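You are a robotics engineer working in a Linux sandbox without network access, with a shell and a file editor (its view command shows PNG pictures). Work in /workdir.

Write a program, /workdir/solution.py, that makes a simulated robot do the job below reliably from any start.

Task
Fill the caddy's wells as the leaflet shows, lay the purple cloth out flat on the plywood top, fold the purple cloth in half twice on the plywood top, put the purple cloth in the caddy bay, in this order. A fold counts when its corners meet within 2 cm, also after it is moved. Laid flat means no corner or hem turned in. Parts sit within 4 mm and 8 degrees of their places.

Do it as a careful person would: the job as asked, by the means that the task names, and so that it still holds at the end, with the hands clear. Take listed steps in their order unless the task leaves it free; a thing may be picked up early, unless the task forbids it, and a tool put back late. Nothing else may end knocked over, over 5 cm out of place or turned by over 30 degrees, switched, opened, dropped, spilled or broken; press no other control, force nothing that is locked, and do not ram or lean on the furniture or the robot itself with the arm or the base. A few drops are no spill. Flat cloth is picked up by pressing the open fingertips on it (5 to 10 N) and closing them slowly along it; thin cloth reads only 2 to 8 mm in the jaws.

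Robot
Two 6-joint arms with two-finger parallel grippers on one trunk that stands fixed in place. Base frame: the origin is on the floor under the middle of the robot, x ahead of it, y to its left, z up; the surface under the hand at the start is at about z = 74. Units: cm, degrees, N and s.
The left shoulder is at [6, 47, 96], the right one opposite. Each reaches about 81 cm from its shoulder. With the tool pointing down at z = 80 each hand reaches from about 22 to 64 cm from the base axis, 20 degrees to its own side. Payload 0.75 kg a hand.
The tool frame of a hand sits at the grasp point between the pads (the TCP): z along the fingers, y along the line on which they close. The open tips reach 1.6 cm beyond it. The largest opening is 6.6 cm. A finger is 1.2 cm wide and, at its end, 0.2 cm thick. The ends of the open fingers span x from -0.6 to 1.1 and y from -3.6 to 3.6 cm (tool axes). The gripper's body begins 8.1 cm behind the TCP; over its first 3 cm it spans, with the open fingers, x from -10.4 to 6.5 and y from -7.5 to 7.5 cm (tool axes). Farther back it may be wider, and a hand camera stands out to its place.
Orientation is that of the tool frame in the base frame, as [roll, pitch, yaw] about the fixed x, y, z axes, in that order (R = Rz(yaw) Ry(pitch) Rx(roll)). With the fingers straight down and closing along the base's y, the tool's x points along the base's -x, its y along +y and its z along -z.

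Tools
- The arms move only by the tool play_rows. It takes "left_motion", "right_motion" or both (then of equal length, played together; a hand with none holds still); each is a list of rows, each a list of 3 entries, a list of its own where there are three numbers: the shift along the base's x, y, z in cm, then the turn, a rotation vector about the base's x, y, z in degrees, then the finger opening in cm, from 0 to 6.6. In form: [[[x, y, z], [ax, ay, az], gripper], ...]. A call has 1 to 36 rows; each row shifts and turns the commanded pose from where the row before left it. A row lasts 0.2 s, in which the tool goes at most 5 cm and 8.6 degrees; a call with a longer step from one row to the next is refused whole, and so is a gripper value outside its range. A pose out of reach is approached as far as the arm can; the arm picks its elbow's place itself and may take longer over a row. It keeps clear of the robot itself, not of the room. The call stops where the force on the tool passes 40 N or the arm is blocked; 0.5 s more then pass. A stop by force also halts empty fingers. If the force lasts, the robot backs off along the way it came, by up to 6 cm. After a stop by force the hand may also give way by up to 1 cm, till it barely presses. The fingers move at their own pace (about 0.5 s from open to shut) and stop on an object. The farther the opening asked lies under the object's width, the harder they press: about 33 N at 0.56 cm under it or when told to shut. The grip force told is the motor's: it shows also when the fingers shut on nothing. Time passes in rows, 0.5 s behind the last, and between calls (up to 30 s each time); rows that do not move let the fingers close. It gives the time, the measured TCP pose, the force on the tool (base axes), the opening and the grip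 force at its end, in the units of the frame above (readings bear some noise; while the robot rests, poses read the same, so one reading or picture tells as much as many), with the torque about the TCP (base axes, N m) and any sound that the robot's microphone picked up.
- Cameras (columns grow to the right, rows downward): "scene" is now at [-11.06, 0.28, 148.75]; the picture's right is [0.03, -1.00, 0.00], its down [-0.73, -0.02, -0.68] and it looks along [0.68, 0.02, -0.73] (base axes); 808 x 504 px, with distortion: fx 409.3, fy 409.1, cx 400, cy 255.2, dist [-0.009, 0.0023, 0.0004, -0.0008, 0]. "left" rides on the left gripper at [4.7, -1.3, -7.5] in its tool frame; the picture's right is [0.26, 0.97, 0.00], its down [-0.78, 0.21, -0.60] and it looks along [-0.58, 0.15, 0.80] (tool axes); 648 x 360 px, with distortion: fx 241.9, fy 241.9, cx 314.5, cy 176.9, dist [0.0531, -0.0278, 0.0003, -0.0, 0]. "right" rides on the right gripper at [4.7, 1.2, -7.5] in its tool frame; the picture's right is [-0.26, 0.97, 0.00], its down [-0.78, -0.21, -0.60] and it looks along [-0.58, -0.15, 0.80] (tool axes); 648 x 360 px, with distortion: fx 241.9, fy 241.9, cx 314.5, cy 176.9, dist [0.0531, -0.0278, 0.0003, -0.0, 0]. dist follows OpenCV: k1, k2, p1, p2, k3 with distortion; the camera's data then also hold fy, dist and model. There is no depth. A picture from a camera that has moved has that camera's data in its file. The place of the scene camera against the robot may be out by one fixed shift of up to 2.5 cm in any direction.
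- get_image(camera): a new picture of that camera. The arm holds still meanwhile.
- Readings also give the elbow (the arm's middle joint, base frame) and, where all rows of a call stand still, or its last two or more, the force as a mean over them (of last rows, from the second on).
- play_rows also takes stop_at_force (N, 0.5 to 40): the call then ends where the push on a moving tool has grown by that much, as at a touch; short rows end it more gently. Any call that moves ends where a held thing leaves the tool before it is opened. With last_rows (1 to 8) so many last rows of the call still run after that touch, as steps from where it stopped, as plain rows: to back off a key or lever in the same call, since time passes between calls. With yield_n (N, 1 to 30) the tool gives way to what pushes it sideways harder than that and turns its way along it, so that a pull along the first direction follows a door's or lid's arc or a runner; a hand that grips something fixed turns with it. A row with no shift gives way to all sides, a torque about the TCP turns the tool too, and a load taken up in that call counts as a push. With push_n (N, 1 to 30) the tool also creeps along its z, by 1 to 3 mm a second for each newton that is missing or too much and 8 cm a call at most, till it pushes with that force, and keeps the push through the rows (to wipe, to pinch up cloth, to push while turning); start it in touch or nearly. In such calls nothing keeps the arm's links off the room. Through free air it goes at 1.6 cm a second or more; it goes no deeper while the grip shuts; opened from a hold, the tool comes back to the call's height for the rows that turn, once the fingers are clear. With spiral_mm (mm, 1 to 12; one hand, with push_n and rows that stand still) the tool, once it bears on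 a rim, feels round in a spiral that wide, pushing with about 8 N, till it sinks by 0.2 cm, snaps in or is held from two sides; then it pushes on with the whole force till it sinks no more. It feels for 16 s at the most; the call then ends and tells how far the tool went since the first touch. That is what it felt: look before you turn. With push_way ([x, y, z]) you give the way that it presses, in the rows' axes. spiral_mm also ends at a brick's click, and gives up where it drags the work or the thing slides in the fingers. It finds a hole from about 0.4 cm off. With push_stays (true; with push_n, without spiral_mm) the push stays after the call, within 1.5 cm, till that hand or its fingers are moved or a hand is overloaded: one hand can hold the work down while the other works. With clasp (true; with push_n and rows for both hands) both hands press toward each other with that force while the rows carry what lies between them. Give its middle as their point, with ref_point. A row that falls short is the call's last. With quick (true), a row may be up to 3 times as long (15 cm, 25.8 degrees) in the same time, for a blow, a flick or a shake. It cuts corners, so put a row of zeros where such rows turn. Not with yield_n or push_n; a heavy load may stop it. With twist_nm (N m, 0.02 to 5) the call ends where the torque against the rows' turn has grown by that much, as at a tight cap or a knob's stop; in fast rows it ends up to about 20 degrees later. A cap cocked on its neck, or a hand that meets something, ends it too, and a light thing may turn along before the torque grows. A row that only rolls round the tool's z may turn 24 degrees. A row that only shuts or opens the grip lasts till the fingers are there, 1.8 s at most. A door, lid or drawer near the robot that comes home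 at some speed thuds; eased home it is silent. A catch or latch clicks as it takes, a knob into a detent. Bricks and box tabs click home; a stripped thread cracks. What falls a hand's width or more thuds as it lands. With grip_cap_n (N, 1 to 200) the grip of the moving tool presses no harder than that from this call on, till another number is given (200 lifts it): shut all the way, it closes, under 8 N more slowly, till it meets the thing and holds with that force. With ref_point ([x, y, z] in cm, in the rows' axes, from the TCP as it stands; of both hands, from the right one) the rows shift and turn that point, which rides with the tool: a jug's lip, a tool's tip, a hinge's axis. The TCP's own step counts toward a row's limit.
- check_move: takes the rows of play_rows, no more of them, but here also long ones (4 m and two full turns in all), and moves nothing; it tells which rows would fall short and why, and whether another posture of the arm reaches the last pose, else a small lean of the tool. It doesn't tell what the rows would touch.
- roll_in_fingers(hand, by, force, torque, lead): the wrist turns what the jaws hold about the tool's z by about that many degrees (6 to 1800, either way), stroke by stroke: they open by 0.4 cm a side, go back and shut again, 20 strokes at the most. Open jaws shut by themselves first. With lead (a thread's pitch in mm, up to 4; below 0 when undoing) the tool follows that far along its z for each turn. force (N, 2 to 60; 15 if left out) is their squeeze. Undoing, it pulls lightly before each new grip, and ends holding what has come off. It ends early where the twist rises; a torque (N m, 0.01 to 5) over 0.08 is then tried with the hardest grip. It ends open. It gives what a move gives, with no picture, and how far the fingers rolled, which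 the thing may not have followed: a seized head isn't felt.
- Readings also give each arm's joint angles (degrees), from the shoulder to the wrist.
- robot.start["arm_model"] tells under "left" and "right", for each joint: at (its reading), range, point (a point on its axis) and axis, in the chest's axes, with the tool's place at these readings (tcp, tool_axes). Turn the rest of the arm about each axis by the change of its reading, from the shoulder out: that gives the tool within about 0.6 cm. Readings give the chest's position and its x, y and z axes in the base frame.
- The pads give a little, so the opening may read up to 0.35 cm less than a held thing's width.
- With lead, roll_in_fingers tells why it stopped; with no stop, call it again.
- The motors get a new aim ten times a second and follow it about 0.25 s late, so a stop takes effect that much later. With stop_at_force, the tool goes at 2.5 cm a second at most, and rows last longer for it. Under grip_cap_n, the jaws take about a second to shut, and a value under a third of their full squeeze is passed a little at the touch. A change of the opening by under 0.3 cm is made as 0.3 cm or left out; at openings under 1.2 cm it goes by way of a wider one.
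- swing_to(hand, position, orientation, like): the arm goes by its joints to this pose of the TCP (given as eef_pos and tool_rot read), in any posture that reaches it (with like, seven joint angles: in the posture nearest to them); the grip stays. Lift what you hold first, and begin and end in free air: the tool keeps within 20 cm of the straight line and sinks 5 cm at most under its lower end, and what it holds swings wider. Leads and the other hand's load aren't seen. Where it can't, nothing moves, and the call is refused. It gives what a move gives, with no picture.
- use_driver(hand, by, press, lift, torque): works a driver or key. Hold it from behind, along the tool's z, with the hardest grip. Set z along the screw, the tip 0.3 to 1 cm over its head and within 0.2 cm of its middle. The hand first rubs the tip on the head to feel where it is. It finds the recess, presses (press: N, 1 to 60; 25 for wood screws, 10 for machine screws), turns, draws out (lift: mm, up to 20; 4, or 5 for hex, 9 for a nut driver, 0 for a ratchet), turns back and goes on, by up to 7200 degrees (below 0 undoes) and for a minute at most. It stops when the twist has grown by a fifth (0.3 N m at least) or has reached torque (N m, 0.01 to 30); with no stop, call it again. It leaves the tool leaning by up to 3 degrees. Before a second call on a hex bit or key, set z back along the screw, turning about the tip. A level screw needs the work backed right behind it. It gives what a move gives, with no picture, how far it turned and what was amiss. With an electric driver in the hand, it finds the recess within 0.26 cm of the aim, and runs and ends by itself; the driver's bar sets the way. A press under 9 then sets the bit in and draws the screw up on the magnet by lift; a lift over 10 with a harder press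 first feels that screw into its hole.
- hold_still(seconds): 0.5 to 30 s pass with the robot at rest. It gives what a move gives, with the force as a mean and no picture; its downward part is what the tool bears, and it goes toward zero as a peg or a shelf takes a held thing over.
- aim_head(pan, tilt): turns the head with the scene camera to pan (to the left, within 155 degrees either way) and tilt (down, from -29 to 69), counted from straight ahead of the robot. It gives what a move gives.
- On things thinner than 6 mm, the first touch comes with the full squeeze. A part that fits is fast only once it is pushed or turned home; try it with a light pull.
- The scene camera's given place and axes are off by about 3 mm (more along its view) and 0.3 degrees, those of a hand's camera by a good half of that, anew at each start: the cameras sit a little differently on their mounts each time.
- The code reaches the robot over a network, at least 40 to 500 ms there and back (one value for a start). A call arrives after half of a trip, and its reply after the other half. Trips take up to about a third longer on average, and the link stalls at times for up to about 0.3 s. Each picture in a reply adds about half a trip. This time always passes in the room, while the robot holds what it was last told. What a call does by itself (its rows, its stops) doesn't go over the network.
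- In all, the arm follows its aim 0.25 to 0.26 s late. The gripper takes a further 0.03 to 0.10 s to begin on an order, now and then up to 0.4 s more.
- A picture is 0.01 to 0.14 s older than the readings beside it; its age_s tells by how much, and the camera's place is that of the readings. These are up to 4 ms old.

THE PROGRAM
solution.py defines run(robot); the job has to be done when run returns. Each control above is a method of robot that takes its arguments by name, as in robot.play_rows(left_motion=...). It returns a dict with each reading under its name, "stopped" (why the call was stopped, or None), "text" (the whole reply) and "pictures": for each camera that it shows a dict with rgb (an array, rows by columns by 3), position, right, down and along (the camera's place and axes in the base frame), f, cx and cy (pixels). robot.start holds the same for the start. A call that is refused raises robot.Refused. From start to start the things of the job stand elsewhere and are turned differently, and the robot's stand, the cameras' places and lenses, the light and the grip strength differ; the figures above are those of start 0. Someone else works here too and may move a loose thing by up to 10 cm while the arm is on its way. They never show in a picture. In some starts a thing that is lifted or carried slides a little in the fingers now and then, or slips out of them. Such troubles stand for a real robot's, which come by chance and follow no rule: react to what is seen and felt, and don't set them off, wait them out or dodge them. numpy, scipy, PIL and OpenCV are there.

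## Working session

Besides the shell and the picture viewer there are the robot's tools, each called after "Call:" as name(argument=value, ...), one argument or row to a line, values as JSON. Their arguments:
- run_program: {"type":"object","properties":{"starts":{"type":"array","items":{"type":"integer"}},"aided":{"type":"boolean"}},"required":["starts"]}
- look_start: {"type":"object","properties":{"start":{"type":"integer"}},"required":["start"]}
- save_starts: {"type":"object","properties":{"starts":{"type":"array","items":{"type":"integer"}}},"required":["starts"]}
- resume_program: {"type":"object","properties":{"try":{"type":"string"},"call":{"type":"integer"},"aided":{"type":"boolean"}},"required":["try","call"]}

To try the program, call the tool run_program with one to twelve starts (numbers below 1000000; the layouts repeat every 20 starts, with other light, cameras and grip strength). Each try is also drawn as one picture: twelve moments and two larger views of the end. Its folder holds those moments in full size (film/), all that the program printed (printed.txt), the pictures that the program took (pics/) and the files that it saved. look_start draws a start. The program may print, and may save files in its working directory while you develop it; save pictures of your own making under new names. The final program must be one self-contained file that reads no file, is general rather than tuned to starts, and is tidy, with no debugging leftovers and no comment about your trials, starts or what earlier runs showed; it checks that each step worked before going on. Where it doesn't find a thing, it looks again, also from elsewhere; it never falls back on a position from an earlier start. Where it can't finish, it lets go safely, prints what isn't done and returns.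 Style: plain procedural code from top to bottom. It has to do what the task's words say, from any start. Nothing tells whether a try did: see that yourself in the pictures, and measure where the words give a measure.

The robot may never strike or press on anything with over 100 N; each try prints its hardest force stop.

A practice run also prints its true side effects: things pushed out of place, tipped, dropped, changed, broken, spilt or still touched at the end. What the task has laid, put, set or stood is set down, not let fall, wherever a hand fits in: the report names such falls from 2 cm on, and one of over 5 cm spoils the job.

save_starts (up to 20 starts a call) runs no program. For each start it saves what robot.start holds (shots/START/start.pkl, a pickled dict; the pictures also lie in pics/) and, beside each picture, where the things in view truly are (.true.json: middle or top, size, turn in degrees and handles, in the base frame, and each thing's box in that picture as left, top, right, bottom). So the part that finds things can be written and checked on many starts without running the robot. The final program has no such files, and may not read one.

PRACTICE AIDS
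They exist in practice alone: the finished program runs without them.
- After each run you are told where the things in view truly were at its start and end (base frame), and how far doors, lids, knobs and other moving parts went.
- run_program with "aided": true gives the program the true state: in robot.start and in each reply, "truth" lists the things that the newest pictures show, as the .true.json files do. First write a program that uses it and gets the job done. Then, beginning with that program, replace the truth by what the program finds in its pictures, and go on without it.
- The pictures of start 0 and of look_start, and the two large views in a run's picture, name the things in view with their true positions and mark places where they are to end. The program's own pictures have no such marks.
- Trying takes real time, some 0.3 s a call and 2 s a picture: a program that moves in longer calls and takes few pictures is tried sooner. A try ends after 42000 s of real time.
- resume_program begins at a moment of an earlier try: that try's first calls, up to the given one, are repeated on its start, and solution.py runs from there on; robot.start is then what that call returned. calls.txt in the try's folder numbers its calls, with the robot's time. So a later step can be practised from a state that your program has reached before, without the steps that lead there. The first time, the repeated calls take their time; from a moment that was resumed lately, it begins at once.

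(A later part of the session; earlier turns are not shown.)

```bash
cd /workdir && cat src/clothsee.py src/touch.py src/flatten.py
```

```text
# -------------------------------------------------------- seeing the cloth

CLOTH_SIDE = 30.0


def neutral_of(cam):
    """The camera's colour cast, read from the grey things in the picture."""
    values = tints(cam, 0)[::3, ::3].reshape(-1, 2)
    neutral = np.zeros(2)
    for width in (0.2, 0.12, 0.08):
        near = values[np.linalg.norm(values - neutral, axis=1) < width]
        if len(near) > 100:
            neutral = np.median(near, 0)
    return neutral.astype(np.float32)


def purple_mask(cam):
    """The pixels of the largest purple thing in the picture."""
    red, blue = np.moveaxis(tints(cam, neutral_of(cam)), 2, 0)
    loose = cv2.morphologyEx(((blue > 0.08) & (red > 0.03)).astype(np.uint8), cv2.MORPH_OPEN, np.ones((2, 2), np.uint8))
    loose = np.roll(loose, (-1, -1), (0, 1)) | loose
    loose &= ((blue > 0.08) & (red > 0.03))
    count, labels = cv2.connectedComponents(cv2.morphologyEx(loose, cv2.MORPH_CLOSE, np.ones((3, 3), np.uint8)))
    sure = np.bincount(labels[(blue > 0.3) & (red > 0.14) & (red < blue + 0.15)], minlength=count)
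    sure[0] = 0
    return ndimage.binary_fill_holes((sure > max(40, 0.15 * sure.max()))[labels]).astype(np.uint8)


def outline_of(cam, z):
    """The cloth's outline on the level plane z: points 0.25 cm apart, anticlockwise; None if it isn't in view."""
    smooth = cv2.GaussianBlur(cv2.resize(purple_mask(cam) * 255, None, fx=3, fy=3, interpolation=cv2.INTER_LINEAR), (0, 0), 1.2)
    contours, _ = cv2.findContours((smooth > 110).astype(np.uint8), cv2.RETR_EXTERNAL, cv2.CHAIN_APPROX_NONE)
    if not contours:
        return None
    points = on_plane(cam, (max(contours, key=cv2.contourArea)[:, 0] - 1) / 3, z)[:, :2]
    if cv2.contourArea(points.astype(np.float32), True) < 0:
        points = points[::-1]
    points = ndimage.gaussian_filter1d(points, 1.5, axis=0, mode="wrap")
    along = np.r_[0, np.cumsum(np.linalg.norm(np.roll(points, -1, 0) - points, axis=1))]
    steps = np.arange(0, along[-1], 0.25)
    return np.stack([np.interp(steps, along[:-1], points[:, k], period=along[-1]) for k in (0, 1)], 1)


def area_of(outline):
    return cv2.contourArea(outline.astype(np.float32))


def middle_of(outline):
    moments = cv2.moments(outline.astype(np.float32))
    return np.array([moments["m10"], moments["m01"]]) / max(moments["m00"], 1e-6)


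def tips_of(outline, arm=3.5, bluntest=142):
    """The outline's outward corners: place, opening angle and the direction into the cloth."""
    span = int(arm / 0.25)
    ahead, behind = np.roll(outline, -span, 0) - outline, np.roll(outline, span, 0) - outline
    angle = np.degrees(np.arctan2(ahead[:, 0] * behind[:, 1] - ahead[:, 1] * behind[:, 0], np.sum(ahead * behind, 1))) % 360
    found = np.flatnonzero((angle == ndimage.minimum_filter1d(angle, span + 1, mode="wrap")) & (angle < bluntest))
    return [{"xy": outline[k], "angle": float(angle[k]), "inward": heading(ahead[k]) + angle[k] / 2, "index": int(k)}
            for k in found]


def squares_for(outline, seen):
    """Where the cloth would lie with its flaps opened, as middles and yaws: the likeliest first, then those nearly as likely."""
    tangent = np.roll(outline, -4, 0) - np.roll(outline, 4, 0)
    tangent /= np.maximum(np.linalg.norm(tangent, axis=1, keepdims=True), 1e-6)
    half, found = CLOTH_SIDE / 2, []
    for yaw in np.arange(-45, 45, 1.0):
        points, along = turned(outline, -yaw), np.abs(turned(tangent, -yaw))
        choices = []
        for values, slant in zip(points.T, along.T):
            shifts = np.array([values.min() + half, values.max() - half])[:, None] + np.outer([1, -1], np.arange(-0.2, 1.5, 0.1))
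            beyond = np.abs(values - shifts[..., None]) - half
            on_hems = 0.25 * np.sum(np.exp(-(beyond / 0.7) ** 2) * (slant < 0.3) * seen - np.clip(beyond - 0.8, 0, 3), -1)
            choices.append([(merits.max(), tried[np.argmax(merits)]) for merits, tried in zip(on_hems, shifts)])
        found += [(a + b, yaw, x, y) for a, x in choices[0] for b, y in choices[1]]
    found.sort(reverse=True)
    return [(turned([x, y], yaw), yaw) for score, yaw, x, y in found
            if score > found[0][0] - 5 and not 0 < abs(wrap(yaw - found[0][1], 90)) < 5]


def normals_of(outline, span=12):
    ahead = np.roll(outline, -span, 0) - np.roll(outline, span, 0)
    return turned(ahead / np.maximum(np.linalg.norm(ahead, axis=1, keepdims=True), 1e-6), -90)


def lacks_of(outline, middle, yaw):
    """How far each point of the outline has to move outward to get to this square's hems."""
    points, normals = turned(outline - middle, -yaw), turned(normals_of(outline), -yaw)
    return np.maximum(np.min((CLOTH_SIDE / 2 - np.sign(normals) * points) / np.maximum(np.abs(normals), 1e-3), 1), 0)


def depths_in(outline, points):
    contour = outline.astype(np.float32)
    return np.array([cv2.pointPolygonTest(contour, (float(x), float(y)), True) for x, y in points])


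def look_at_cloth(job):
    """The cloth's outline as the head sees it with the hands out of the way; None if it isn't found."""
    rot = tool_rot(np.clip(heading(-aimed_pose(job, "left")[1][:, 0]), -60, 60))
    cross_to(job, "left", (PARK["left"] + [4, 0, -2], rot), rest=2)
    resync(job, ["left"])
    cam = scene_look(job)
    return outline_of(cam, job["table"] + 0.2)


def close_outline(job, hand, target, distance, rot):
    """The cloth's outline in the hand's camera, which looks at target; which of its points are true edges; and the picture."""
    poses = [viewing_pose(job, hand, at_height(target, job["table"]), distance, tool_rot(heading(-rot[:, 0]), tilt))
             for tilt in sorted(range(-30, 41, 5), key=abs)]
    cross_to(job, hand, max(poses, key=lambda pose: min(joint_margin(joints_at(job, hand, *pose)), 2)), FULL_OPEN, rest=2)
    resync(job, [hand])
    return outline_in_hand(job, hand)


def outline_in_hand(job, hand):
    cam = hand_look(job, hand)
    outline = outline_of(cam, job["table"] + 0.2)
    if outline is None:
        return np.zeros((0, 2)), np.zeros(0, bool), cam
    cam["hidden"] = cv2.dilate(cam["hidden"], np.ones((7, 7), np.uint8))
    seen = visible(cam, project(cam, np.c_[outline, np.full(len(outline), job["table"] + 0.2)]))
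    return outline, ndimage.minimum_filter1d(seen, 5, mode="wrap"), cam


# ------------------------------------------------------ touching the cloth

THINNEST_HOLD, NEAREST_X, PINCH_OPENING = 0.08, 27.0, 6.0
DOWNWARD = [0, 0, -1]


def fingertips(job, hand):
    pos, rot = tool_pose(job, hand)
    return pos + rot @ TIP


def holds_cloth(job, hands):
    return all(job[hand]["opening"] > THINNEST_HOLD for hand in hands)


def tip_pose(job, xy, height, rot):
    """The pose with the fingertips' lower edge at this height over the top."""
    return at_height(xy, job["table"] + height + 0.5 * abs(rot[2, 0])) - rot @ TIP, rot


def reaching_pose(job, hand, xy, height, rot):
    """The same, with the tool leaning to or from the shoulder as far as the arm's reach demands."""
    axis = np.cross(at_height(unit(xy - SHOULDER[hand][:2]), 0), UP)
    best = (-np.inf,)
    for lean in sorted(range(-30, 88, 3), key=abs):
        pose = tip_pose(job, xy, height, rot_vec(axis * lean) @ rot)
        best = max(best, (joint_margin(joints_at(job, hand, *pose)), pose), key=lambda choice: choice[0])
        if best[0] > 1:
            break
    return best[1]


def awkwardness(job, hand, pose, opening):
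    """Grows as a pose on the top gets near the joints' bounds, or the hand near anything but the cloth."""
    q = joints_at(job, hand, *pose)
    if joint_margin(q) < -2:
        return 200 - joint_margin(q)
    points = pose[0] + hand_points(opening) @ pose[1].T
    body = points[-len(BODY_POINTS):]
    room = min(clearance(job, points).min(), caddy_distance(job, points).min(),
               np.maximum(body[:, 2] - job["table"], -inside_top(job, body)).min() - 1)
    return (0.03 * abs(q[5]) + 15 * max(0, 0.5 - joint_margin(q)) + 60 * max(0, 0.8 - room)
            + 4 * max(0, PLATFORM[1][0] - points[:, 0].min()))


def pinch_rot(job, hand, xy, azimuth, swings=(0,)):
    """The cost and the orientation of the best pinch at xy; it raises a ridge along azimuth, or one of the swings from it."""
    best = (np.inf,)
    for cost, swing, tilt in sorted((0.6 * abs(wrap(swing, 180)) + 0.5 * abs(tilt), swing, tilt)
                                    for swing in swings for tilt in range(-32, 41, 4)):
        if cost < best[0]:
            rot = tool_rot(azimuth + swing, tilt)
            best = min(best, (cost + awkwardness(job, hand, tip_pose(job, xy, 0, rot), FULL_OPEN), rot), key=lambda choice: choice[0])
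    return best


def touch_down(job, poses, opening, tolerance):
    """Lower the open fingertips to just over these poses, again and again until they are true along their line of closing."""
    move_together(job, {hand: [raised(backed(pose, 2), 3)] for hand, pose in poses.items()}, dict.fromkeys(poses, opening), rest=1)
    aims = dict(poses)
    for _ in range(4):
        move_together(job, {hand: [raised(pose, 2), raised(pose, 0.6)] for hand, pose in aims.items()}, step=1.5, rest=2)
        misses = {hand: tool_pose(job, hand)[0] - pose[0] for hand, pose in poses.items()}
        note("touch", [miss.round(2).tolist() for miss in misses.values()])
        if all(abs(misses[hand] @ pose[1][:, 1]) < tolerance and np.linalg.norm(misses[hand][:2]) < 4 * tolerance for hand, pose in poses.items()):
            break
        aims = {hand: (pos - 0.8 * misses[hand] * [1, 1, 0], rot) for hand, (pos, rot) in aims.items()}


def gather(job, hands, force, shut=0.0, drift=np.zeros(3)):
    """Press the open fingertips on the cloth and close them slowly along it, drifting meanwhile. Gives whether they hold it."""
    opening = job[hands[0]]["grip"]
    grips = np.linspace(opening, shut, 2 + int(opening - shut))[1:]
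    rows = (still_rows(opening, 2 + force // 4) + [(drift / len(grips), np.zeros(3), grip) for grip in grips] + still_rows(shut, 1))
    play_together(job, dict.fromkeys(hands, rows), push_n=force, push_way=DOWNWARD, grip_cap_n=200)
    if any(job[hand]["opening"] > shut + 1.5 for hand in hands):
        play_together(job, dict.fromkeys(hands, still_rows(shut, 2)))
    note("gathered", [(fingertips(job, h).round(2).tolist(), job[h]["opening"], job[h]["force"].tolist()) for h in hands])
    return holds_cloth(job, hands)


def raise_ridge(job, poses):
    """Buckle the cloth between the fingers and leave it so: the next pinch there gathers it evenly from both sides."""
    touch_down(job, poses, PINCH_OPENING, 0.3)
    gather(job, list(poses), job["v"]["force0"], job["v"]["shut0"])
    move_together(job, {hand: [raised(pose, 2), raised(backed(pose, 2), 4)] for hand, pose in poses.items()}, step=2)


def carry(job, paths, **options):
    """Move hands that hold the cloth, going on where only a part of it has slid out. Gives whether they still hold it."""
    for _ in range(4):
        if not move_together(job, paths, **options) or not holds_cloth(job, paths):
            break
        hand = next(iter(paths))
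        places = np.array([pos for pos, _ in paths[hand]])
        far = np.linalg.norm(places - tool_pose(job, hand)[0], axis=1)
        near = int(np.argmin(far))
        passed = near + 1 < len(far) and far[near + 1] < np.linalg.norm(places[near + 1] - places[near])
        paths = {hand: path[near + passed:] for hand, path in paths.items()}
    note("carried", [(fingertips(job, h).round(1).tolist(), job[h]["opening"]) for h in paths])
    return holds_cloth(job, paths)


def let_go(job, hands, way, opening):
    """Open the fingers a little and draw them off the cloth, upward and along way."""
    play_together(job, {hand: still_rows(opening, 2) for hand in hands})
    poses = {hand: aimed_pose(job, hand) for hand in hands}
    paths = {hand: [reaching_pose(job, hand, (pos + rot @ TIP)[:2] + way * far, (pos + rot @ TIP)[2] - job["table"] + high, rot)
                    for far, high in ((0.5, 2.2), (1.5, 5), (1.5, 10))] for hand, (pos, rot) in poses.items()}
    if move_together(job, paths, step=2.5):
        move_together(job, {hand: path[-1:] for hand, path in paths.items()}, step=2.5)


def slide(job, start, end):
    """Press the left hand's shut fingers on the cloth at start and draw it along the top to end."""
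    places = np.linspace(start, end, 4)
    paths = [[reaching_pose(job, "left", xy, 0.1, tool_rot(azimuth)) for xy in places] for azimuth in range(-120, 121, 30)]
    path = min(paths, key=lambda poses: sum(awkwardness(job, "left", pose, 0) for pose in poses))
    cross_to(job, "left", reaching_pose(job, "left", start, 7, path[0][1]), 0)
    move(job, "left", [raised(path[0], 2.5), path[0]], step=2.5)
    move(job, "left", [path[0]] * 2 + path, step=2.8, rest=1, push_n=6, push_way=DOWNWARD)
    note("slid", fingertips(job, "left") - at_height(end, job["table"]))
    pos, rot = aimed_pose(job, "left")
    move(job, "left", [reaching_pose(job, "left", (pos + rot @ TIP)[:2], height, rot) for height in (3, 9)])


# ------------------------------------------------- laying the cloth out flat

# Drawn along the top, the cloth rolls off the flaps that lie under its trailing side by this share of the way.
UNROLLING = 0.38
HOLD_INSET, ROOM_SIZE = 2.5, (100, 130)
ROOM_CORNER = np.array([0.0, -30.0])


def as_complex(points):
    return np.asarray(points, float) @ [1, 1j]


def room_maps(job, in_view=True):
    """Over a grid of the top: by how much each place is out of bounds for the cloth, and for the fingers that draw it."""
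    points = lattice(range(ROOM_SIZE[0]), range(ROOM_SIZE[1]), [0]) + at_height(ROOM_CORNER, job["table"])
    hidden = 0 if in_view else job["top"][:, 0].min() + 2.5 - near_edge(job)
    edge, leaflet = inside_top(job, points + [hidden, 0, 0]), leaflet_distance(job, points)
    caddy = box_distance(caddy_local(job, points)[:, :2], -np.array(CADDY_HALF), CADDY_HALF)
    reach = np.linalg.norm((points - SHOULDER["left"])[:, :2], axis=1)
    parts = box_distance(caddy_local(job, points)[:, :2], (BAY_END, -CADDY_HALF[1]), CADDY_HALF)
    for_cloth = np.max([0.5 - edge, 1.5 - caddy, 2.5 - leaflet], 0)
    for_fingers = np.max([4.5 - edge, 4 - caddy, 7 - parts, 7 - leaflet, reach - 65, 25 - reach, NEAREST_X - points[:, 0]], 0)
    return [np.maximum(excess, 0).reshape(ROOM_SIZE) for excess in (for_cloth, for_fingers)]


def excess_at(room, places):
    x, y = places.real - ROOM_CORNER[0] + 0.5, places.imag - ROOM_CORNER[1] + 0.5
    return room[np.clip(x.astype(int), 0, ROOM_SIZE[0] - 1), np.clip(y.astype(int), 0, ROOM_SIZE[1] - 1)]


def holds_on(outline):
    """Places near the cloth's rim for a finger, and for every fifth degree sixteen of them that would push little cloth ahead."""
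    places = outline - HOLD_INSET * normals_of(outline, 8)
    places = np.vstack([places[::3]] + [tip["xy"] + direction(tip["inward"]) * HOLD_INSET / math.sin(math.radians(max(tip["angle"], 50) / 2))
                                        for tip in tips_of(outline) for _ in range(3)])
    places = places[depths_in(outline, places) > HOLD_INSET - 0.5]
    ways = np.array([direction(way) for way in range(0, 360, 5)])
    ahead = depths_in(outline[::4], (places[:, None] + 7.5 * ways).reshape(-1, 2)).reshape(-1, len(ways))
    pushed = ndimage.maximum_filter1d(ahead, 17, mode="wrap")
    table = []
    for way, excess in zip(ways, pushed.T):
        fit = np.flatnonzero(excess <= max(0, excess.min()))
        fit = fit[np.argsort(places[fit] @ turned(way, 90))]
        table.append(fit[np.linspace(0, len(fit) - 1, 16).round().astype(int)])
    return places, np.array(table)


def cloth_model(job, outline, was_flat, within=1.2):
    """The cloth as the planner sees it: rim points with their normals and what they lack, and holds, all from its middle.

    The robot's platform hides the near strip of the top; a cloth that was flat is taken to be so there."""
    seen = (outline[:, 0] > PLATFORM[1][0] + 6) | (inside_top(job, outline) > 1.2)
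    squares = squares_for(outline, seen)
    lacks = np.array([ndimage.uniform_filter1d(lacks_of(outline, *square), 3, mode="wrap") for square in squares])
    lack = np.where(lacks.max(0) > np.where(seen, within, 12 if was_flat else 2), lacks.max(0), 0)
    if not lack.any():
        corners = box_corners(*squares[0], (CLOTH_SIDE, CLOTH_SIDE))
        outline = np.linspace(corners, np.roll(corners, -1, 0), 120, endpoint=False, axis=1).reshape(-1, 2)
        lack, lacks = np.zeros(len(outline)), np.zeros((1, len(outline)))
    middle = middle_of(outline)
    rank = 10 * lack + np.linalg.norm(outline - middle, axis=1)
    picks = [group[np.argmax(rank[group])] for group in np.array_split(np.arange(len(outline)), 30)]
    places, table = holds_on(outline)
    rim, normal, holds = as_complex(outline[picks] - middle), as_complex(normals_of(outline)[picks]), as_complex(places - middle)
    under = (rim - holds[:, None]) / normal
    over_flap = np.abs(under - np.clip(under.real, 0, lacks[0, picks])) < 1.8
    pinned = (over_flap & (lacks[0, picks] > 2)) @ ((normal[:, None] / normal).real > 0.7)
    return {"middle": as_complex(middle), "square": squares[0], "lacks": lack, "rim": rim, "normal": normal, "lack": lack[picks],
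            "holds": holds, "table": table, "beside": np.argmin(np.abs(under), 1), "unrolling": UNROLLING * np.where(pinned, 0.3, 1),
            "spread": 11.5 * (area_of(outline) / CLOTH_SIDE ** 2) ** 0.25}


def tried_slides(cloth, rooms, goal, plans):
    """The cost of each plan of three slides (heading against the cloth, choice of hold, length), and the ends of its slides."""
    count = len(plans)
    middle, spin = np.full(count, cloth["middle"]), np.ones(count, complex)
    opened, cost, ends = np.zeros((count, len(cloth["rim"]))), np.zeros(count), []
    wanted = np.where(cloth["lack"] > 0, 1.2 * cloth["lack"] + 1.2, 0)
    for weight, (way, choice, length) in zip((1, 1, 2), plans.transpose(1, 2, 0)):
        index = cloth["table"][np.round(way / 5).astype(int) % 72, np.clip(choice * 16, 0, 15).astype(int)]
        length = np.where(length > 2, length, 0)
        rim = cloth["rim"] + cloth["normal"] * np.minimum(opened, cloth["lack"])
        hold = cloth["holds"][index] + (rim - cloth["rim"])[np.arange(count), cloth["beside"][index]]
        pull, start = spin * np.exp(1j * np.radians(way)), middle + spin * hold
        off, first, travel = np.angle(spin * hold / pull), spin, 0
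        for share in (1 / 3, 2 / 3, 1):
            before, facing = middle[:, None] + spin[:, None] * rim, spin[:, None] * cloth["normal"]
            swung = 2 * np.arctan(np.tan(off / 2) * np.exp(-share * length * np.abs(hold) / (np.abs(hold) ** 2 + cloth["spread"] ** 2)))
            finger, spin = start + pull * length * share, first * np.exp(1j * (swung - off))
            middle = finger - spin * hold
            after = middle[:, None] + spin[:, None] * rim
            travel = travel - ((after - before) * facing.conj()).real
            outside = excess_at(rooms[0], after).max(1)
            cost += 0.15 * outside + 0.15 * outside ** 2 + 10 * (length > 0) * excess_at(rooms[1], finger)
        opened += cloth["unrolling"][index] * np.maximum(travel - 3, 0)
        left = np.sqrt(np.maximum(wanted - opened, 0)).sum(1)
        astray = (np.abs(middle + spin * (as_complex(cloth["square"][0]) - cloth["middle"]) - as_complex(goal[0]))
                  + 0.3 * np.abs(wrap(cloth["square"][1] + np.degrees(np.angle(spin)) - goal[1], 90)))
        cost += (length > 0) * (0.5 + 0.02 * length + 10 * excess_at(rooms[1], start))
        cost += weight * (left + 0.02 * astray) if wanted.any() else astray * (0.1 if weight == 1 else 1.0)
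        ends.append(np.c_[start, finger])
    return cost + 1000 * (plans[:, 0, 2] <= 2), ends


def best_slide(job, cloth, goal):
    """Start and end of the first slide of the best plan, which is bred from random ones."""
    rooms, chance = room_maps(job, cloth["lack"].any()), np.random.default_rng(int(10 * job["time"]))
    plans = chance.random((15000, 3, 3)) * [360, 1, 40] - [0, 0, 4]
    plans[::2, 2, 2] = plans[::4, 1, 2] = 0
    for width in (1.0, 1.0, 0.7, 0.7, 0.5, 0.3, 0.2, 0.1):
        parents = plans[np.argsort(tried_slides(cloth, rooms, goal, plans)[0])[:int(30 + 400 * width)]]
        plans = parents[chance.integers(len(parents), size=5000)]
        plans += chance.normal(size=plans.shape) * [20, 0.25, 5] * width * (chance.random((5000, 3, 1)) < 0.7)
        fresh = chance.random((5000, 3)) < 0.15 * width
        plans[fresh] = chance.random((fresh.sum(), 3)) * [360, 1, 40] - [0, 0, 4]
        plans = np.vstack([parents, plans])
    cost, ends = tried_slides(cloth, rooms, goal, plans)
    job["plan"] = [e[np.argmin(cost)] for e in ends]  # DEV
    note("plan", cost.min(), [e.round(0).tolist() for e in job["plan"]])
    start, end = ends[0][np.argmin(cost)]
    return np.array([start.real, start.imag]), np.array([end.real, end.imag])


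def closer_tip(job, tip):
    """The tip of the cloth as the left hand's camera sees it; None if there is none near its place."""
    rot = pinch_rot(job, "left", tip["xy"], tip["inward"], range(0, 360, 30))[1]
    outline, seen, _ = close_outline(job, "left", tip["xy"], 21, rot)
    tips = [(np.linalg.norm(near["xy"] - tip["xy"]) + abs(wrap(near["inward"] - tip["inward"])) / 20 + near["angle"] / 50, near)
            for near in (tips_of(outline, 3, 150) if seen.any() else []) if seen[near["index"]]]
    cost, near = min(tips, key=lambda choice: choice[0], default=(np.inf, None))
    note("closer", cost, near and near["xy"] - tip["xy"])
    return near if cost < 12 else None


def pinch_tip(job, tip):
    """Pinch the cloth just inside a tip, wider and farther in each time. Gives the hand's orientation if it holds, else None."""
    inward = direction(tip["inward"])
    cost, rot = pinch_rot(job, "left", tip["xy"] + 3 * inward, tip["inward"], range(0, 360, 15))
    for opening in (4.6, 5.6, FULL_OPEN) if cost < 90 else ():
        pose = tip_pose(job, tip["xy"] + inward * (opening / 2 + 0.6), 0, rot)
        move(job, "left", [raised(pose, 4), raised(pose, 0.2)], opening, step=3)
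        if gather(job, ["left"], 6):
            return rot
        move(job, "left", [raised(pose, 3)])
    move(job, "left", [raised(aimed_pose(job, "left"), 6)], FULL_OPEN)
    return None


def hang_and_lay(job, tip):
    """Lift the cloth by a tip till it hangs free, and draw it out on the top with its flaps underneath. Gives where the tip was left."""
    tip = closer_tip(job, tip)
    rot = None if tip is None else pinch_tip(job, tip)
    if rot is None:
        return None
    azimuth = wrap(180 + heading(-rot[:, 0]) - tip["inward"])
    way = direction(0 if abs(azimuth) <= 90 else 180)
    laying = tool_rot(wrap(azimuth, 180))
    middle = np.array([np.clip(job["top"][:, 0].min() + 24, 47, 53), job["top"][:, 1].max() - 15])
    path = [reaching_pose(job, "left", fingertips(job, "left")[:2], 16, rot)]
    path += [reaching_pose(job, "left", middle + way * far, height, laying) for far, height in ((-23.5, 39), (-4.5, 21), (14.5, 3), (17.5, 1))]
    note("lay", way, middle, [round(joint_margin(joints_at(job, "left", *p))) for p in path])
    held = carry(job, {"left": path}, step=4.2)
    let_go(job, ["left"], way, 3.5)
    return middle + 17.5 * way if held else None


def best_tip(job, outline, last, aside):
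    """The tip to lift the cloth by: sharp, within reach, and far from where it was last held or else from its middle.

    With aside, it is the one farthest from the cloth's longest chord instead."""
    anchor = middle_of(outline) - 3 if last is None else last
    room, tips = room_maps(job)[1], tips_of(outline, bluntest=175)
    first = outline[np.argmax(np.linalg.norm(outline - middle_of(outline), axis=1))]
    across = turned(unit(outline[np.argmax(np.linalg.norm(outline - first, axis=1))] - first), 90)
    return max(tips, key=lambda tip: (2 * abs((tip["xy"] - first) @ across) if aside else np.linalg.norm(tip["xy"] - anchor))
               - tip["angle"] / 20 - 3 * excess_at(room, as_complex([tip["xy"] + 3 * direction(tip["inward"])]))[0])


def untuck(job, outline, lacks):
    """Lift a stretch of the rim that is turned under, so that it drops open, and draw it inward onto the top. Gives whether it was tried."""
    room, normals = room_maps(job)[1], normals_of(outline, 20)
    wide = ndimage.gaussian_filter1d(np.minimum(lacks, 5), 16, mode="wrap")
    flaps = np.clip(ndimage.maximum_filter1d(lacks, 17, mode="wrap"), 3, 6)
    spots = outline - normals * (flaps[:, None] + PINCH_OPENING / 2 + 0.6)
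    side = direction(np.random.default_rng(int(10 * job["time"])).uniform(0, 360))
    merit = wide * (1 + 0.2 * normals @ side) * (lacks > 2) - excess_at(room, as_complex(spots)) - excess_at(room, as_complex(spots - 8 * normals))
    k = int(np.argmax(merit))
    cost, rot = pinch_rot(job, "left", spots[k], heading(normals[k]) + 90, (0, 180, -15, 15, 165, 195))
    note("untuck", spots[k], normals[k], flaps[k], merit[k], cost)
    if merit[k] <= 0 or cost > 90:
        return False
    pose, hanging = tip_pose(job, spots[k], 0.2, rot), 2 * flaps[k] + 0.6
    cross_to(job, "left", raised(pose, 6), PINCH_OPENING)
    move(job, "left", [raised(pose, 2), pose], step=2.5)
    if gather(job, ["left"], 8):
        stops = ((-2, hanging + job["v"]["lift"]), (0, hanging + 1), (6, hanging / 2), (8.5, 1.5))
        carry(job, {"left": [reaching_pose(job, "left", spots[k] - far * normals[k], height, rot) for far, height in stops]}, step=2.2)
    let_go(job, ["left"], np.zeros(2), 3.5)
    return True


def lay_flat(job, goal):
    """Open the cloth out and bring it to where it can be folded. Gives its middle and yaw there, or None."""
    least, idle, lays, last, lack, within = np.inf, 0, 0, None, np.inf, 1.1
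    for _ in range(70):
        if job["time"] > DEV_LIMIT: return None  # DEV
        outline = look_at_cloth(job)
        if outline is None:
            return None
        share = area_of(outline) / CLOTH_SIDE ** 2
        span = 2 * cv2.minEnclosingCircle(outline.astype(np.float32))[1]
        _see(job, share, span, idle)  # DEV
        stuck = idle >= (2 if share < 0.55 else 5 if share < 0.7 else 12)
        if stuck or share < 0.28 or (0 <= lays < 3 and share < 0.55 and span < 37):
            last = hang_and_lay(job, best_tip(job, outline, last, stuck and share < 0.6))
            least, idle, lays, lack, within = np.inf, 0, max(lays, 0) + 1, np.inf, 1.1
            continue
        cloth = cloth_model(job, outline, lack == 0, within)
        lack = np.sqrt(cloth["lack"]).sum()
        note("lack", lack, cloth["lack"].max(), cloth["square"])
        if lack == 0 and ready_to_fold(job, *cloth["square"], goal):
            return cloth["square"]
        idle = 0 if lack < (0.88 if share > 0.6 else 0.94) * least or lack == 0 else idle + 1
        least, lays, last = min(least, lack), -1, None
        within = min(within + 0.3 * (share > 0.94), 2.0)
        if not (idle % 3 == 2 and share > 0.72 and cloth["lack"].max() > 2 and untuck(job, outline, cloth["lacks"])):
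            slide(job, *best_slide(job, cloth, goal))
    return None
```

```bash
cd /workdir && cat src/fold.py src/packet.py src/dev.py exp_k3.py
```

```text
# --------------------------------------------------------- folding the cloth

# A cloth pinched on its line of symmetry hangs folded in half, and stays so when it is drawn out along the top.
HALF = CLOTH_SIDE / 2
SIDES = {"left": 1, "right": -1}
# The way of the fingertips in such a lay: how far short of its end, and how high.
LAYING = ((22, 15), (20, 10.5), (13, 7.5), (3.5, 3.4), (1.0, 2.2), (0, 1.0))


def hem_pinches(job, middle, yaw):
    """For each hand the cost and the orientation of a pinch at the middle of the hem on its side."""
    return {hand: pinch_rot(job, hand, middle + direction(yaw + 90) * side * (HALF - 1.5), yaw + 90, (0, -8, 8, -16))
            for hand, side in SIDES.items()}


def place_cost(job, middle, yaw):
    corners = np.c_[box_corners(middle, yaw, (CLOTH_SIDE, CLOTH_SIDE)), [job["table"]] * 4]
    hem = np.linspace(corners[2], corners[3], 12)
    return (sum(cost for cost, _ in hem_pinches(job, middle, yaw).values()) + 0.3 * abs(yaw)
            + 3 * max(0, near_edge(job) - corners[:, 0].min()) ** 2 + 0.5 * max(0, job["top"][:, 0].min() + 1 - corners[:, 0].min())
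            + 20 * max(0, 1 - caddy_distance(job, hem).min()))


def folding_place(job):
    """The middle and yaw at which the flat cloth is best reached by both hands, with a little room for error, and its cost."""
    first = np.array([near_edge(job) - 1, caddy_point(job["caddy"], 0, CADDY_HALF[1], 0)[1]]) + HALF
    costs = {(x, y): place_cost(job, first + (x, y), 0) for x in range(-1, 11) for y in range(1, 8)}
    spots = [(np.mean([costs[x + dx, y + dy] for dx in (-1, 0, 1) for dy in (-1, 0, 1)]), x, y) for x in range(10) for y in range(2, 7)]
    _, x, y = min(spots)
    return first + (x, y), 0.0, costs[x, y]


def ready_to_fold(job, middle, yaw, goal):
    cost = place_cost(job, middle, yaw)
    note("place", middle - goal[0], yaw, cost, goal[2])
    return cost < goal[2] + 9


def edge_along(points, axis, expected, across, span):
    """Where on an axis an edge lies, read within span of a place across it, from the points nearest to that; nan if it isn't seen."""
    off = np.abs(points[:, 1 - axis] - across)
    near = np.flatnonzero((np.abs(points[:, axis] - expected) < 2.0) & (off < span))
    return np.median(points[near[np.argsort(off[near])[:32]], axis]) if len(near) >= 8 else np.nan


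def hem_middle(job, hand, middle, yaw, rot, length):
    """The place for this hand's pinch, between the near and the far hem as its own camera sees them; None if it doesn't."""
    side = SIDES[hand]
    outline, seen, _ = close_outline(job, hand, middle + direction(yaw + 90) * (1.5 + side * 11.5), 28, rot)
    points = turned(outline[seen] - middle, -yaw)
    near, far = (edge_along(points, 0, end * length / 2, side * 10, 16) for end in (-1, 1))
    hems = np.array([edge_along(points, 1, side * HALF, end * 6, 6) for end in (-1, 1)])
    note("hem", hand, near, far, hems, "width", far - near)
    if not (np.isfinite(far - near) and np.isfinite(hems).any()):
        return None
    return middle + turned([(near + far) / 2 + job["v"]["bias1"], np.nanmean(hems) - side * (1.1 + 1.2 * abs(rot[2, 0]))], yaw)


def fold_once(job, middle, yaw):
    """Fold the flat cloth in half with both hands. Gives whether they held it to the end."""
    rots = {hand: rot for hand, (_, rot) in hem_pinches(job, middle, yaw).items()}
    raise_ridge(job, {hand: tip_pose(job, middle + direction(yaw + 90) * side * (HALF - 1.4 - 1.2 * abs(rots[hand][2, 0])), 0, rots[hand])
                      for hand, side in SIDES.items()})
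    _flaps(job, "ridge 1", HANDS, yaw)  # DEV
    spots = {hand: hem_middle(job, hand, middle, yaw, rots[hand], CLOTH_SIDE - 2) for hand in ("right", "left")}
    held = all(spot is not None for spot in spots.values())
    if held:
        _spots(job, spots)  # DEV
        touch_down(job, {hand: tip_pose(job, spots[hand], 0, rots[hand]) for hand in HANDS}, job["v"]["open1"], 0.12)
        held = gather(job, HANDS, job["v"]["force1"])
        _flaps(job, "gathered 1", HANDS, yaw, True)  # DEV
    if held:
        spots = {hand: (spots[hand] + fingertips(job, hand)[:2]) / 2 for hand in HANDS}
        line = spots["left"] - spots["right"]
        centre, half = (spots["left"] + spots["right"]) / 2, np.linalg.norm(line) / 2 + 0.15
        end = np.array([max(NEAREST_X + 2.5 + abs(rots["right"][2, 0]), near_edge(job) + 2.5), centre[1] + 1])
        stops = [(centre, heading(line), 5.5), (centre, heading(line), 15)] + [(end + [short, 0], 90, height) for short, height in LAYING]
        paths = {hand: [reaching_pose(job, hand, xy + side * half * direction(along), height, rot_z(along - heading(line)) @ rots[hand])
                        for xy, along, height in stops] for hand, side in SIDES.items()}
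        held = carry(job, {hand: path[:1] for hand, path in paths.items()}, step=2, rest=1)
        _flaps(job, "tent 1", HANDS, yaw)  # DEV
        held = held and carry(job, {hand: path[1:4] for hand, path in paths.items()}, step=2.8, rest=1)
        _flaps(job, "hang 1", HANDS, 0)  # DEV
        held = held and carry(job, {hand: path[4:] for hand, path in paths.items()}, step=2.2, rest=1)
        _flaps(job, "laid 1", HANDS, 0)  # DEV
    let_go(job, HANDS, 0.8 * direction(180), 2.0)
    park(job, "right")
    return held


# -------------------------------------- the second fold, and into the bay

# All layers of a folded cloth are held only by their faces, where they stand out over the top's left edge.
HEM_OVERHANG, FOLD_OVERHANG, JAWS_OUT, FACE_LEAN = 2.0, 2.7, 0.25, 75
# The way of the fingertips in the second fold: as shares of their reach from its line, along and up, and the tool's lean.
TURNING = ((0.8, 0.27, 50), (0.5, 0.55, 25), (0.0, 0.82, -5), (-0.5, 0.62, -35), (-0.88, 0.28, -45))


def folded_box(outline):
    """Middle, yaw (within 45 degrees) and the sides along x and y of the rectangle that fits the outline."""
    yaw = wrap(cv2.minAreaRect(outline.astype(np.float32))[2], 90)
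    low, high = np.percentile(turned(outline, -yaw), [4, 96], axis=0)
    return turned((low + high) / 2, yaw), yaw, high - low


def fitted_box(points, box):
    """The box made to fit these points of its rim; a side that they don't show stays where it is."""
    middle, yaw, size = box

    def misses(values, scale):
        local = turned(points - middle, -yaw - values[4])
        gaps = np.c_[values[:2] - local, local - values[2:4]]
        ranked = np.sort(gaps, 1)
        return np.r_[ranked[:, 3] * (ranked[:, 2] < -1.0), 0.3 * scale * (values - np.r_[-size / 2, size / 2, 0])]

    values = np.r_[-size / 2, size / 2, 0]
    for scale in (1.0, 0.3):
        values = least_squares(misses, values, args=(scale,), loss="cauchy", f_scale=scale).x
    return middle + turned((values[:2] + values[2:4]) / 2, yaw + values[4]), yaw + values[4], values[2:4] - values[:2]


def left_edge(job, x):
    """The y of the top's left edge at x, as the head sees it."""
    ys = np.arange(job["caddy"]["pos"][1], job["top"][:, 1].max() + 1, 0.05)
    return ys[inside_top(job, np.c_[np.full(len(ys), x), ys]) > -0.3].max()


def edge_in_hand(job, cam, middle):
    """The y of the top's left edge, as this picture shows it to both sides of the folded cloth."""
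    expected, offsets = left_edge(job, middle[0]), np.arange(-3, 3.01, 0.1)
    pixels = project(cam, lattice(middle[0] + np.r_[-13:-9.5:0.3, 9.5:16:0.3], expected + offsets, [job["table"]])).reshape(-1, len(offsets), 2)
    pixels = pixels[visible(cam, pixels).all(1)]
    if len(pixels) < 8:
        return expected
    woodiness = np.median(sample(tints(cam, 0), pixels) @ unit(WOOD_TINT), 0)
    fall = -ndimage.gaussian_filter1d(woodiness, 2, order=1)[10:-10]
    note("edge", offsets[10 + np.argmax(fall)], fall.max(), len(pixels))
    return expected + offsets[10 + np.argmax(fall)] * (fall.max() > 0.012)


def box_from_above(job, box):
    """The folded cloth as the left hand's camera sees it: its box, the points of its rim, and the picture."""
    outline, seen, cam = close_outline(job, "left", box[0] - [0.5, 0], 33, tool_rot(0))
    if seen.sum() < 60:
        return None, outline, cam
    if seen.mean() > 0.9:
        box = folded_box(outline)
    box = fitted_box(outline[seen], box)
    note("box", box, seen.mean())
    return box, outline[seen], cam


def shove(job, start, yaw, swing, end):
    """Press the left hand's open fingertips on the folded cloth at start, turn it by swing and draw it to end."""
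    azimuths = [yaw + 90 + flip + np.linspace(0, swing, 2 + int(abs(swing) / 40)) for flip in (0, -180)]
    paths = [[tip_pose(job, start, 0.3, tool_rot(azimuth)) for azimuth in turn] + [tip_pose(job, end, 0.3, tool_rot(turn[-1]))]
             for turn in azimuths]
    path = min(paths, key=lambda poses: sum(awkwardness(job, "left", pose, 4.0) for pose in poses))
    pressing = {"step": 2.2, "turn": 8.3, "rest": 2, "push_n": job["v"]["force_s"], "push_way": DOWNWARD}
    cross_to(job, "left", raised(path[0], 6), job["v"]["open_s"])
    move(job, "left", [raised(path[0], 2.5), path[0]], step=2.5, rest=1)
    goal = fingertips(job, "left")[:2] + end - start
    move(job, "left", [path[0]] * 3 + path, **pressing)
    short = at_height(goal - fingertips(job, "left")[:2], 0)
    if abs(short[1]) > 0.2:
        pos, rot = aimed_pose(job, "left")
        move(job, "left", [(pos + short, rot)], **pressing)
    note("shoved", short, goal - fingertips(job, "left")[:2], vec_rot(tool_pose(job, "left")[1] @ path[-1][1].T))
    pose = aimed_pose(job, "left")
    move(job, "left", [raised(pose, 3), raised(pose, 8)])


def hang_over_edge(job, box, swing, overhang, tolerance):
    """Turn the folded cloth by swing and push its left end over the top's edge. Gives its box there and the edge's y, or None."""
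    length, x = box[2][1], max(box[0][0], 34.0, near_edge(job) + 9)
    edge, shy = left_edge(job, x), 0.2
    for _ in range(5):
        middle, yaw, size = box
        shove(job, middle + turned([0, length / 2 - 7], yaw), yaw, swing - yaw, np.array([x, edge + overhang - shy - 7]))
        box, _, cam = box_from_above(job, (np.array([x, edge + overhang - length / 2]), 0.0, size))
        if box is None:
            return None
        middle, yaw, size = box
        box, swing, shy = (middle + turned([0, (length - size[1]) / 2], yaw), yaw, np.array([size[0], length])), 0, 0
        edge, x = edge_in_hand(job, cam, middle), box[0][0] - length / 2 * math.sin(math.radians(yaw))
        note("overhang", box[0][1] + length / 2 - edge, yaw, "seen", middle[1] + size[1] / 2 - edge); _gaps(job, "shoved")
        if abs(box[0][1] + length / 2 - edge - overhang) < tolerance and abs(yaw) < 4:
            return box, edge
    return None


def face_pose(job, xy, height, yaw, lean, slant):
    """The pose with the fingertips at this place, pointing down and to the right by lean and away from the robot by slant."""
    rot = rot_z(yaw) @ rot_x(-lean) @ tool_rot(0, slant)
    return at_height(xy, job["table"] + height) - rot @ TIP, rot


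def below_rim(job, spot, gap, height, yaw, lean, slant):
    """The pose with the lower of the open fingertips this far outside the top's edge, and this high."""
    pos, rot = face_pose(job, spot + [0, gap + 0.5 * abs(math.sin(math.radians(slant)))], height, yaw, lean, slant)
    return pos - rot[:, 1] * PINCH_OPENING / 2, rot


def grip_faces(job, spot, *attitude):
    """Shut the left hand on the cloth that stands out at this spot of the edge, the lower finger rising along the top's side."""
    cross_to(job, "left", below_rim(job, spot, 4, 2.5, *attitude), PINCH_OPENING)
    move(job, "left", [below_rim(job, spot, 4, -2.3, *attitude)], step=2.5)
    arrive(job, {"left": below_rim(job, spot, 1.2, -2.3, *attitude)}, 0.25, 2, step=1.5)
    low = below_rim(job, spot, JAWS_OUT, -1.9, *attitude)
    move(job, "left", [low], step=0.6, rest=1)
    _flaps(job, "open", ["left"], attitude[0], True)  # DEV
    drift = face_pose(job, spot + [0, JAWS_OUT], 0.4, *attitude)[0] - low[0]
    play(job, "left", [(drift / 5, np.zeros(3), grip) for grip in (5.0, 4.0, 3.0, 2.0, 1.0)] + still_rows(0, 2), grip_cap_n=200)
    _flaps(job, "shut", ["left"], attitude[0], True)  # DEV
    return THINNEST_HOLD < job["left"]["opening"] < 2.0


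def easiest(job, choices, poses_of):
    """The choice whose poses are least awkward for the left hand; each choice begins with its own cost."""
    costs = [choice[0] + sum(max(awkwardness(job, "left", pose, 1.0) - 5, 0) for pose in poses_of(*choice[1:])) for choice in choices]
    note("easiest", min(costs), choices[int(np.argmin(costs))])
    return choices[int(np.argmin(costs))][1:]


def release_faces(job, way):
    """Open the fingers a little and draw them off the cloth along way, level at first."""
    set_grip(job, "left", job["left"]["opening"] + 1.3)
    pose = aimed_pose(job, "left")
    move(job, "left", [(pose[0] + at_height(way * far, high), pose[1]) for far, high in ((1.5, 0.5), (3.0, 2.5), (3.0, 8))], step=1.5)


def fold_again(job, box):
    """Turn the strip's left half over onto its right half. Gives the box where it should then lie, or None."""
    placed = hang_over_edge(job, box, 0, HEM_OVERHANG, 0.35)
    if placed is None:
        return None
    (middle, yaw, size), edge = placed
    along, line = direction(yaw + 90), middle + turned([job["v"]["across2"], 0], yaw)
    spot = line + along * (edge - line[1]) / along[1]
    lean, slant = easiest(job, [(0.3 * abs(lean - FACE_LEAN) + 0.1 * slant, lean, slant) for lean in range(45, 81, 5) for slant in (0, 10, 20)],
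                          lambda lean, slant: [below_rim(job, spot, 4, -2.3, yaw, lean, slant)])
    held = grip_faces(job, spot, yaw, lean, slant)
    if held:
        tips = fingertips(job, "left")[:2]
        reach = (tips - middle) @ along
        line = tips - reach * along
        path = [face_pose(job, line + along * far * reach, high * reach, yaw, tip, slant) for far, high, tip in TURNING]
        held = carry(job, {"left": path}, step=2.2)
        last = face_pose(job, line - along * (reach + job["v"]["bias2"]), 1.5, yaw, TURNING[-1][2], slant)
        arrive(job, {"left": last}, 0.25, 2, step=1.5)
        _flaps(job, "laid 2", ["left"], yaw, True)  # DEV
    release_faces(job, -along if held else along)
    return (middle - along * HALF / 2, yaw, np.array([size[0], HALF])) if held else None


def bay_middle(job):
    return caddy_point(job["caddy"], (BAY_END + WALL - CADDY_HALF[0]) / 2, 0, 0)[:2]


def bay_path(job, grip, across, lean, slant, run):
    """The poses in which the hanging cloth is set down at the bay's right side and laid back; grip is where it is held, from its middle."""
    yaw, hanging = job["caddy"]["yaw"], HALF / 2 + grip[1] - 0.8
    end = bay_middle(job) + turned(grip + [across, (11 - run) / 3], yaw)
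    stops = ((1.0, hanging + 5.5, 20), (1.0, hanging + 1.2, 20), (0.55, hanging - 1.5, 20), (0.3, hanging - 4.5, 15), (0.1, 4.5, 5), (0.0, 2.0, 0))
    return [face_pose(job, end - direction(yaw + 90) * run * far, high, yaw, lean + more, slant) for far, high, more in stops]


def put_in_bay(job, box):
    """Take the folded cloth by its last fold and lay it in the bay. Gives whether the hand held it to the end."""
    placed = hang_over_edge(job, box, job["v"]["swing3"], *((HEM_OVERHANG + 0.3, 0.35) if job["v"]["swing3"] else (FOLD_OVERHANG, 0.6)))
    if placed is None:
        return False
    (middle, yaw, size), edge = placed
    along, line = direction(yaw + 90), middle + turned([job["v"]["across3"], 0], yaw)
    spot = line + along * (edge - line[1]) / along[1]
    grip = turned(spot - middle, -yaw) + [0, JAWS_OUT]
    choices = [(0.1 * abs(slant) + 3 * abs(across) + 0.3 * abs(lean - 40) + 2 * (11 - run), across, lean, slant, run)
               for across in (-1, 0, 1) for lean in (30, 40, 50) for slant in range(-20, 41, 10) for run in (11, 8)]
    choice = easiest(job, choices, lambda *choice: bay_path(job, grip, *choice) + [below_rim(job, spot, 4, -2.3, yaw, 50, choice[2])])
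    lean, = easiest(job, [(0.3 * abs(lean - FACE_LEAN), lean) for lean in range(45, 81, 5)],
                    lambda lean: [below_rim(job, spot, 4, -2.3, yaw, lean, choice[2])])
    held = grip_faces(job, spot, yaw, lean, choice[2])
    if held:
        path = [face_pose(job, spot - along * far, high, yaw, lean, choice[2]) for far, high, lean in ((1.5, 5, 50), (7, 12, 35), (13, 18, 35))]
        laying = bay_path(job, grip, *choice)
        held = carry(job, {"left": path + [(np.mean([path[-1][0], laying[0][0]], 0), path[-1][1])] + laying[:1]}, step=3, rest=2)
        _flaps(job, "hung 3", ["left"], 0, True)  # DEV
        held = held and carry(job, {"left": laying[1:3]}, step=1.4, rest=1)
        _flaps(job, "landed 3", ["left"], 0, True)  # DEV
        held = held and carry(job, {"left": laying[3:]}, step=1.6, rest=2)
        _flaps(job, "laid 3", ["left"], 0, True)  # DEV
    release_faces(job, 0.6 * along)
    return held


# DEV-ONLY
import pickle as _pickle, time as _time
_REC = []
_T0 = _time.time()
_LOG = [None]
DEV_LIMIT = 380


def note(*a):
    if _LOG[0] is None:
        _LOG[0] = open('log.txt', 'a')
    t = _REC[-1]['t'] if _REC else 0
    print('[%d %.0f %.0f]' % (len([r for r in _REC if r['name'] != 'start']), t, _time.time() - _T0),
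          *[np.round(x, 2).tolist() if isinstance(x, (np.ndarray, float, np.floating)) else x for x in a], file=_LOG[0], flush=True)


class _Spy:
    def __init__(self, robot):
        self._r = robot
        self.start = robot.start
        self.Refused = robot.Refused
        self.truth = {}
        self._f = open('rec.pkl', 'wb')
        self._keep('start', {}, robot.start)

    def _keep(self, name, k, r):
        d = {a: b for a, b in r.items() if a != 'pictures'}
        d['pictures'] = {c: {a: b for a, b in p.items() if a != 'rgb'} for c, p in (r.get('pictures') or {}).items()}
        rec = dict(name=name, args=k, reply=d, t=r.get('t', _REC[-1]['t'] if _REC else 0), real=_time.time() - _T0)
        for t in r.get('truth') or []:
            self.truth[t['name']] = t
        _REC.append(rec)
        _pickle.dump(rec, self._f)
        self._f.flush()

    def __getattr__(self, name):
        fn = getattr(self._r, name)

        def call(**k):
            r = fn(**k)
            self._keep(name, k, r)
            return r
        return call


_NAMES = {'tin': 'wax tin', 'blue': 'pocket lube can', 'green': 'tyre sealant bottle', 'red': 'chrome polish bottle', 'teal': 'visor spray bottle', 'orange': 'touch-up paint bottle', 'white': 'spare bulb case'}


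def _shift(job):
    if 'shift' not in job:
        T = job['robot'].truth
        if 'care kit caddy' not in T: return np.zeros(3)
        job['shift'] = job['caddy']['pos'] - at_height(T['care kit caddy']['centre'], 74)
    return job['shift']


def part_error(job, name, pos, rot):
    t = job['robot'].truth.get(_NAMES[name])
    if not t: return None
    return (pos + rot[:, 2] * PARTS[name][-1][2] / 2 - _shift(job) - t['centre']).round(2).tolist(), t['tilt'], round(wrap(heading(rot[:, 0]) - t['yaw'] - 90, part_symmetry(name) or 1e-3))


def well_error(job, name):
    T = job['robot'].truth
    if _NAMES[name] not in T or 'care kit caddy' not in T: return None
    t, c = T[_NAMES[name]], T['care kit caddy']
    local = rot_z(-c['yaw'] - 90) @ (np.array(t['centre']) - c['centre']) - [*WELLS[name][0], PARTS[name][-1][2] / 2 - 1.1]
    return local.round(2).tolist(), t['tilt'], round(wrap(t['yaw'] - c['yaw'], part_symmetry(name) or 1e-3)), 'caddy', c['centre'][:2], c['yaw']


_LAYOUTS = {0: [45.9, 27.6], 1: [45.6, 29.3], 2: [45.5, 37.0], 3: [39.1, 26.7], 4: [45.1, 33.6], 5: [37.9, 32.3], 6: [42.4, 11.0], 7: [36.8, 22.0], 8: [52.5, 27.5], 9: [46.6, 23.2], 10: [47.3, 30.5], 11: [46.6, 36.1], 12: [46.9, 21.9], 13: [53.2, 22.3], 14: [48.6, 28.3], 15: [36.0, 13.9], 16: [48.1, 30.4], 17: [47.9, 20.8], 18: [43.3, 26.2], 19: [51.8, 28.7]}


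def _layout(job):
    t = job['robot'].truth.get('purple cloth')
    return min(_LAYOUTS, key=lambda k: np.linalg.norm(np.subtract(_LAYOUTS[k], t['centre'][:2]))) if t else 0


def _corners(job):
    t = job['robot'].truth.get('purple cloth')
    return None if not t else np.array(t['own_corners']) + _shift(job)


def _see(job, share, span, idle):
    c = _corners(job)
    if c is None: return note('SEE', share, span, idle)
    t = job['robot'].truth['purple cloth']
    note('SEE', share, span, idle, 'open', t['lies_open'], 'top', t['top_z'], c.round(1), 'sides', np.linalg.norm(c - np.roll(c, 1, 0), axis=1).round(1))


def _spots(job, spots):
    c = _corners(job)
    if c is None: return
    for h, s in spots.items():
        d = np.linalg.norm(c[:, :2] - s, axis=1)
        note('SPOT', h, s, 'to corners', d.round(2))


def _gaps(job, tag):
    c = _corners(job)
    if c is None: return
    note('GAPS', tag, [round(float(np.linalg.norm(c[i] - c[j])), 1) for i, j in ((0, 1), (2, 3), (0, 3), (1, 2), (0, 2), (1, 3))], c.round(1), 'top', job['robot'].truth['purple cloth']['top_z'])


def _peek(job, tag, hands=()):
    for h in hands: hand_look(job, h)
    scene_look(job)
    _gaps(job, tag)
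    note('PEEK', tag, [(h, fingertips(job, h).round(1).tolist(), job[h]['opening']) for h in HANDS])


def _closeups(job, hand, xy, yaw, tag):
    rot = pinch_rot(job, hand, xy, yaw, range(0, 360, 15))[1]
    close_outline(job, hand, xy, 22, rot)
    _gaps(job, tag)


def _flaps(job, tag, hands, yaw, look=False):
    if look:
        for h in hands: hand_look(job, h)
        scene_look(job)
    c = _corners(job)
    if c is None: return
    for h in hands:
        tip = fingertips(job, h)
        local = np.c_[turned(c[:, :2] - tip[:2], -yaw), c[:, 2] - 74.1]
        near = np.argsort(np.linalg.norm(local[:, :2], axis=1))[:2] if len(hands) > 1 else range(4)
        note('FLAPS', tag, h, 'tip', tip.round(1), 'hold', job[h]['opening'], ' '.join('%s%s' % ('ABCD'[k], local[k].round(1).tolist()) for k in sorted(near)), 'top', job['robot'].truth['purple cloth']['top_z'])


DEV_LIMIT = 380
BASE = dict(lift=3.5, force0=12, shut0=3.5, open1=6.0, force1=12, bias1=0.5, inset2=7.4, open2=6.0, force2=12, bias2=0.3,
            open3=6.0, lean3=6, drift3=0.0, force3=8, high3=9, across2=1.0, across3=0, swing3=0, force_s=12, open_s=4.0)
VARIANTS = [dict(),
            dict(lift=6, shut0=2.5, open1=5.0, open2=5.0, open3=5.0, drift3=1.0, lean3=8),
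            dict(force0=16, force1=16, force2=16, open3=5.0, lean3=16, drift3=1.0, force3=4),
            dict(lift=6, force0=8, force1=8, force2=8, shut0=2.5, open3=5.0, force3=12)]


def run(robot):
    robot = _Spy(robot)
    job = new_job(robot)
    layout = _layout(job)
    job['v'] = BASE | VARIANTS[[0, 1, 2, 3, 4, 6, 8, 10, 12, 15, 16, 17, 5, 7, 9, 11, 13, 14, 18, 19].index(layout) % 4]
    note('LAYOUT', layout, job['v'])
    move_together(job, {h: [(PARK[h], tool_rot(0))] for h in HANDS}, step=4.8, turn=8)
    find_caddy(job)
    if robot.truth: _shift(job)
    calibrate(job, 'right')
    park(job, 'right')
    calibrate(job, 'left')
    job['seated'] = set(PARTS)
    goal = folding_place(job)
    note('GOAL', goal, bay_middle(job))
    flat = lay_flat(job, goal)
    note('FLAT', flat)
    if flat is None: return
    _gaps(job, 'flat')
    held = fold_once(job, *flat)
    box = folded_box(look_at_cloth(job))
    note('FOLD1', held, box); _gaps(job, 'fold1')
    if not held or abs(box[2][0] - 15) > 4: return
    box = fold_again(job, box)
    if box is None: return
    box = box_from_above(job, box)[0]
    note('FOLD2', box); _gaps(job, 'fold2')
    held = put_in_bay(job, box)
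    box = box_from_above(job, (bay_middle(job), 0.0, box[2]))[0]
    note('BAY', held, box, bay_middle(job)); _gaps(job, 'bay')
    park(job, 'left')
```

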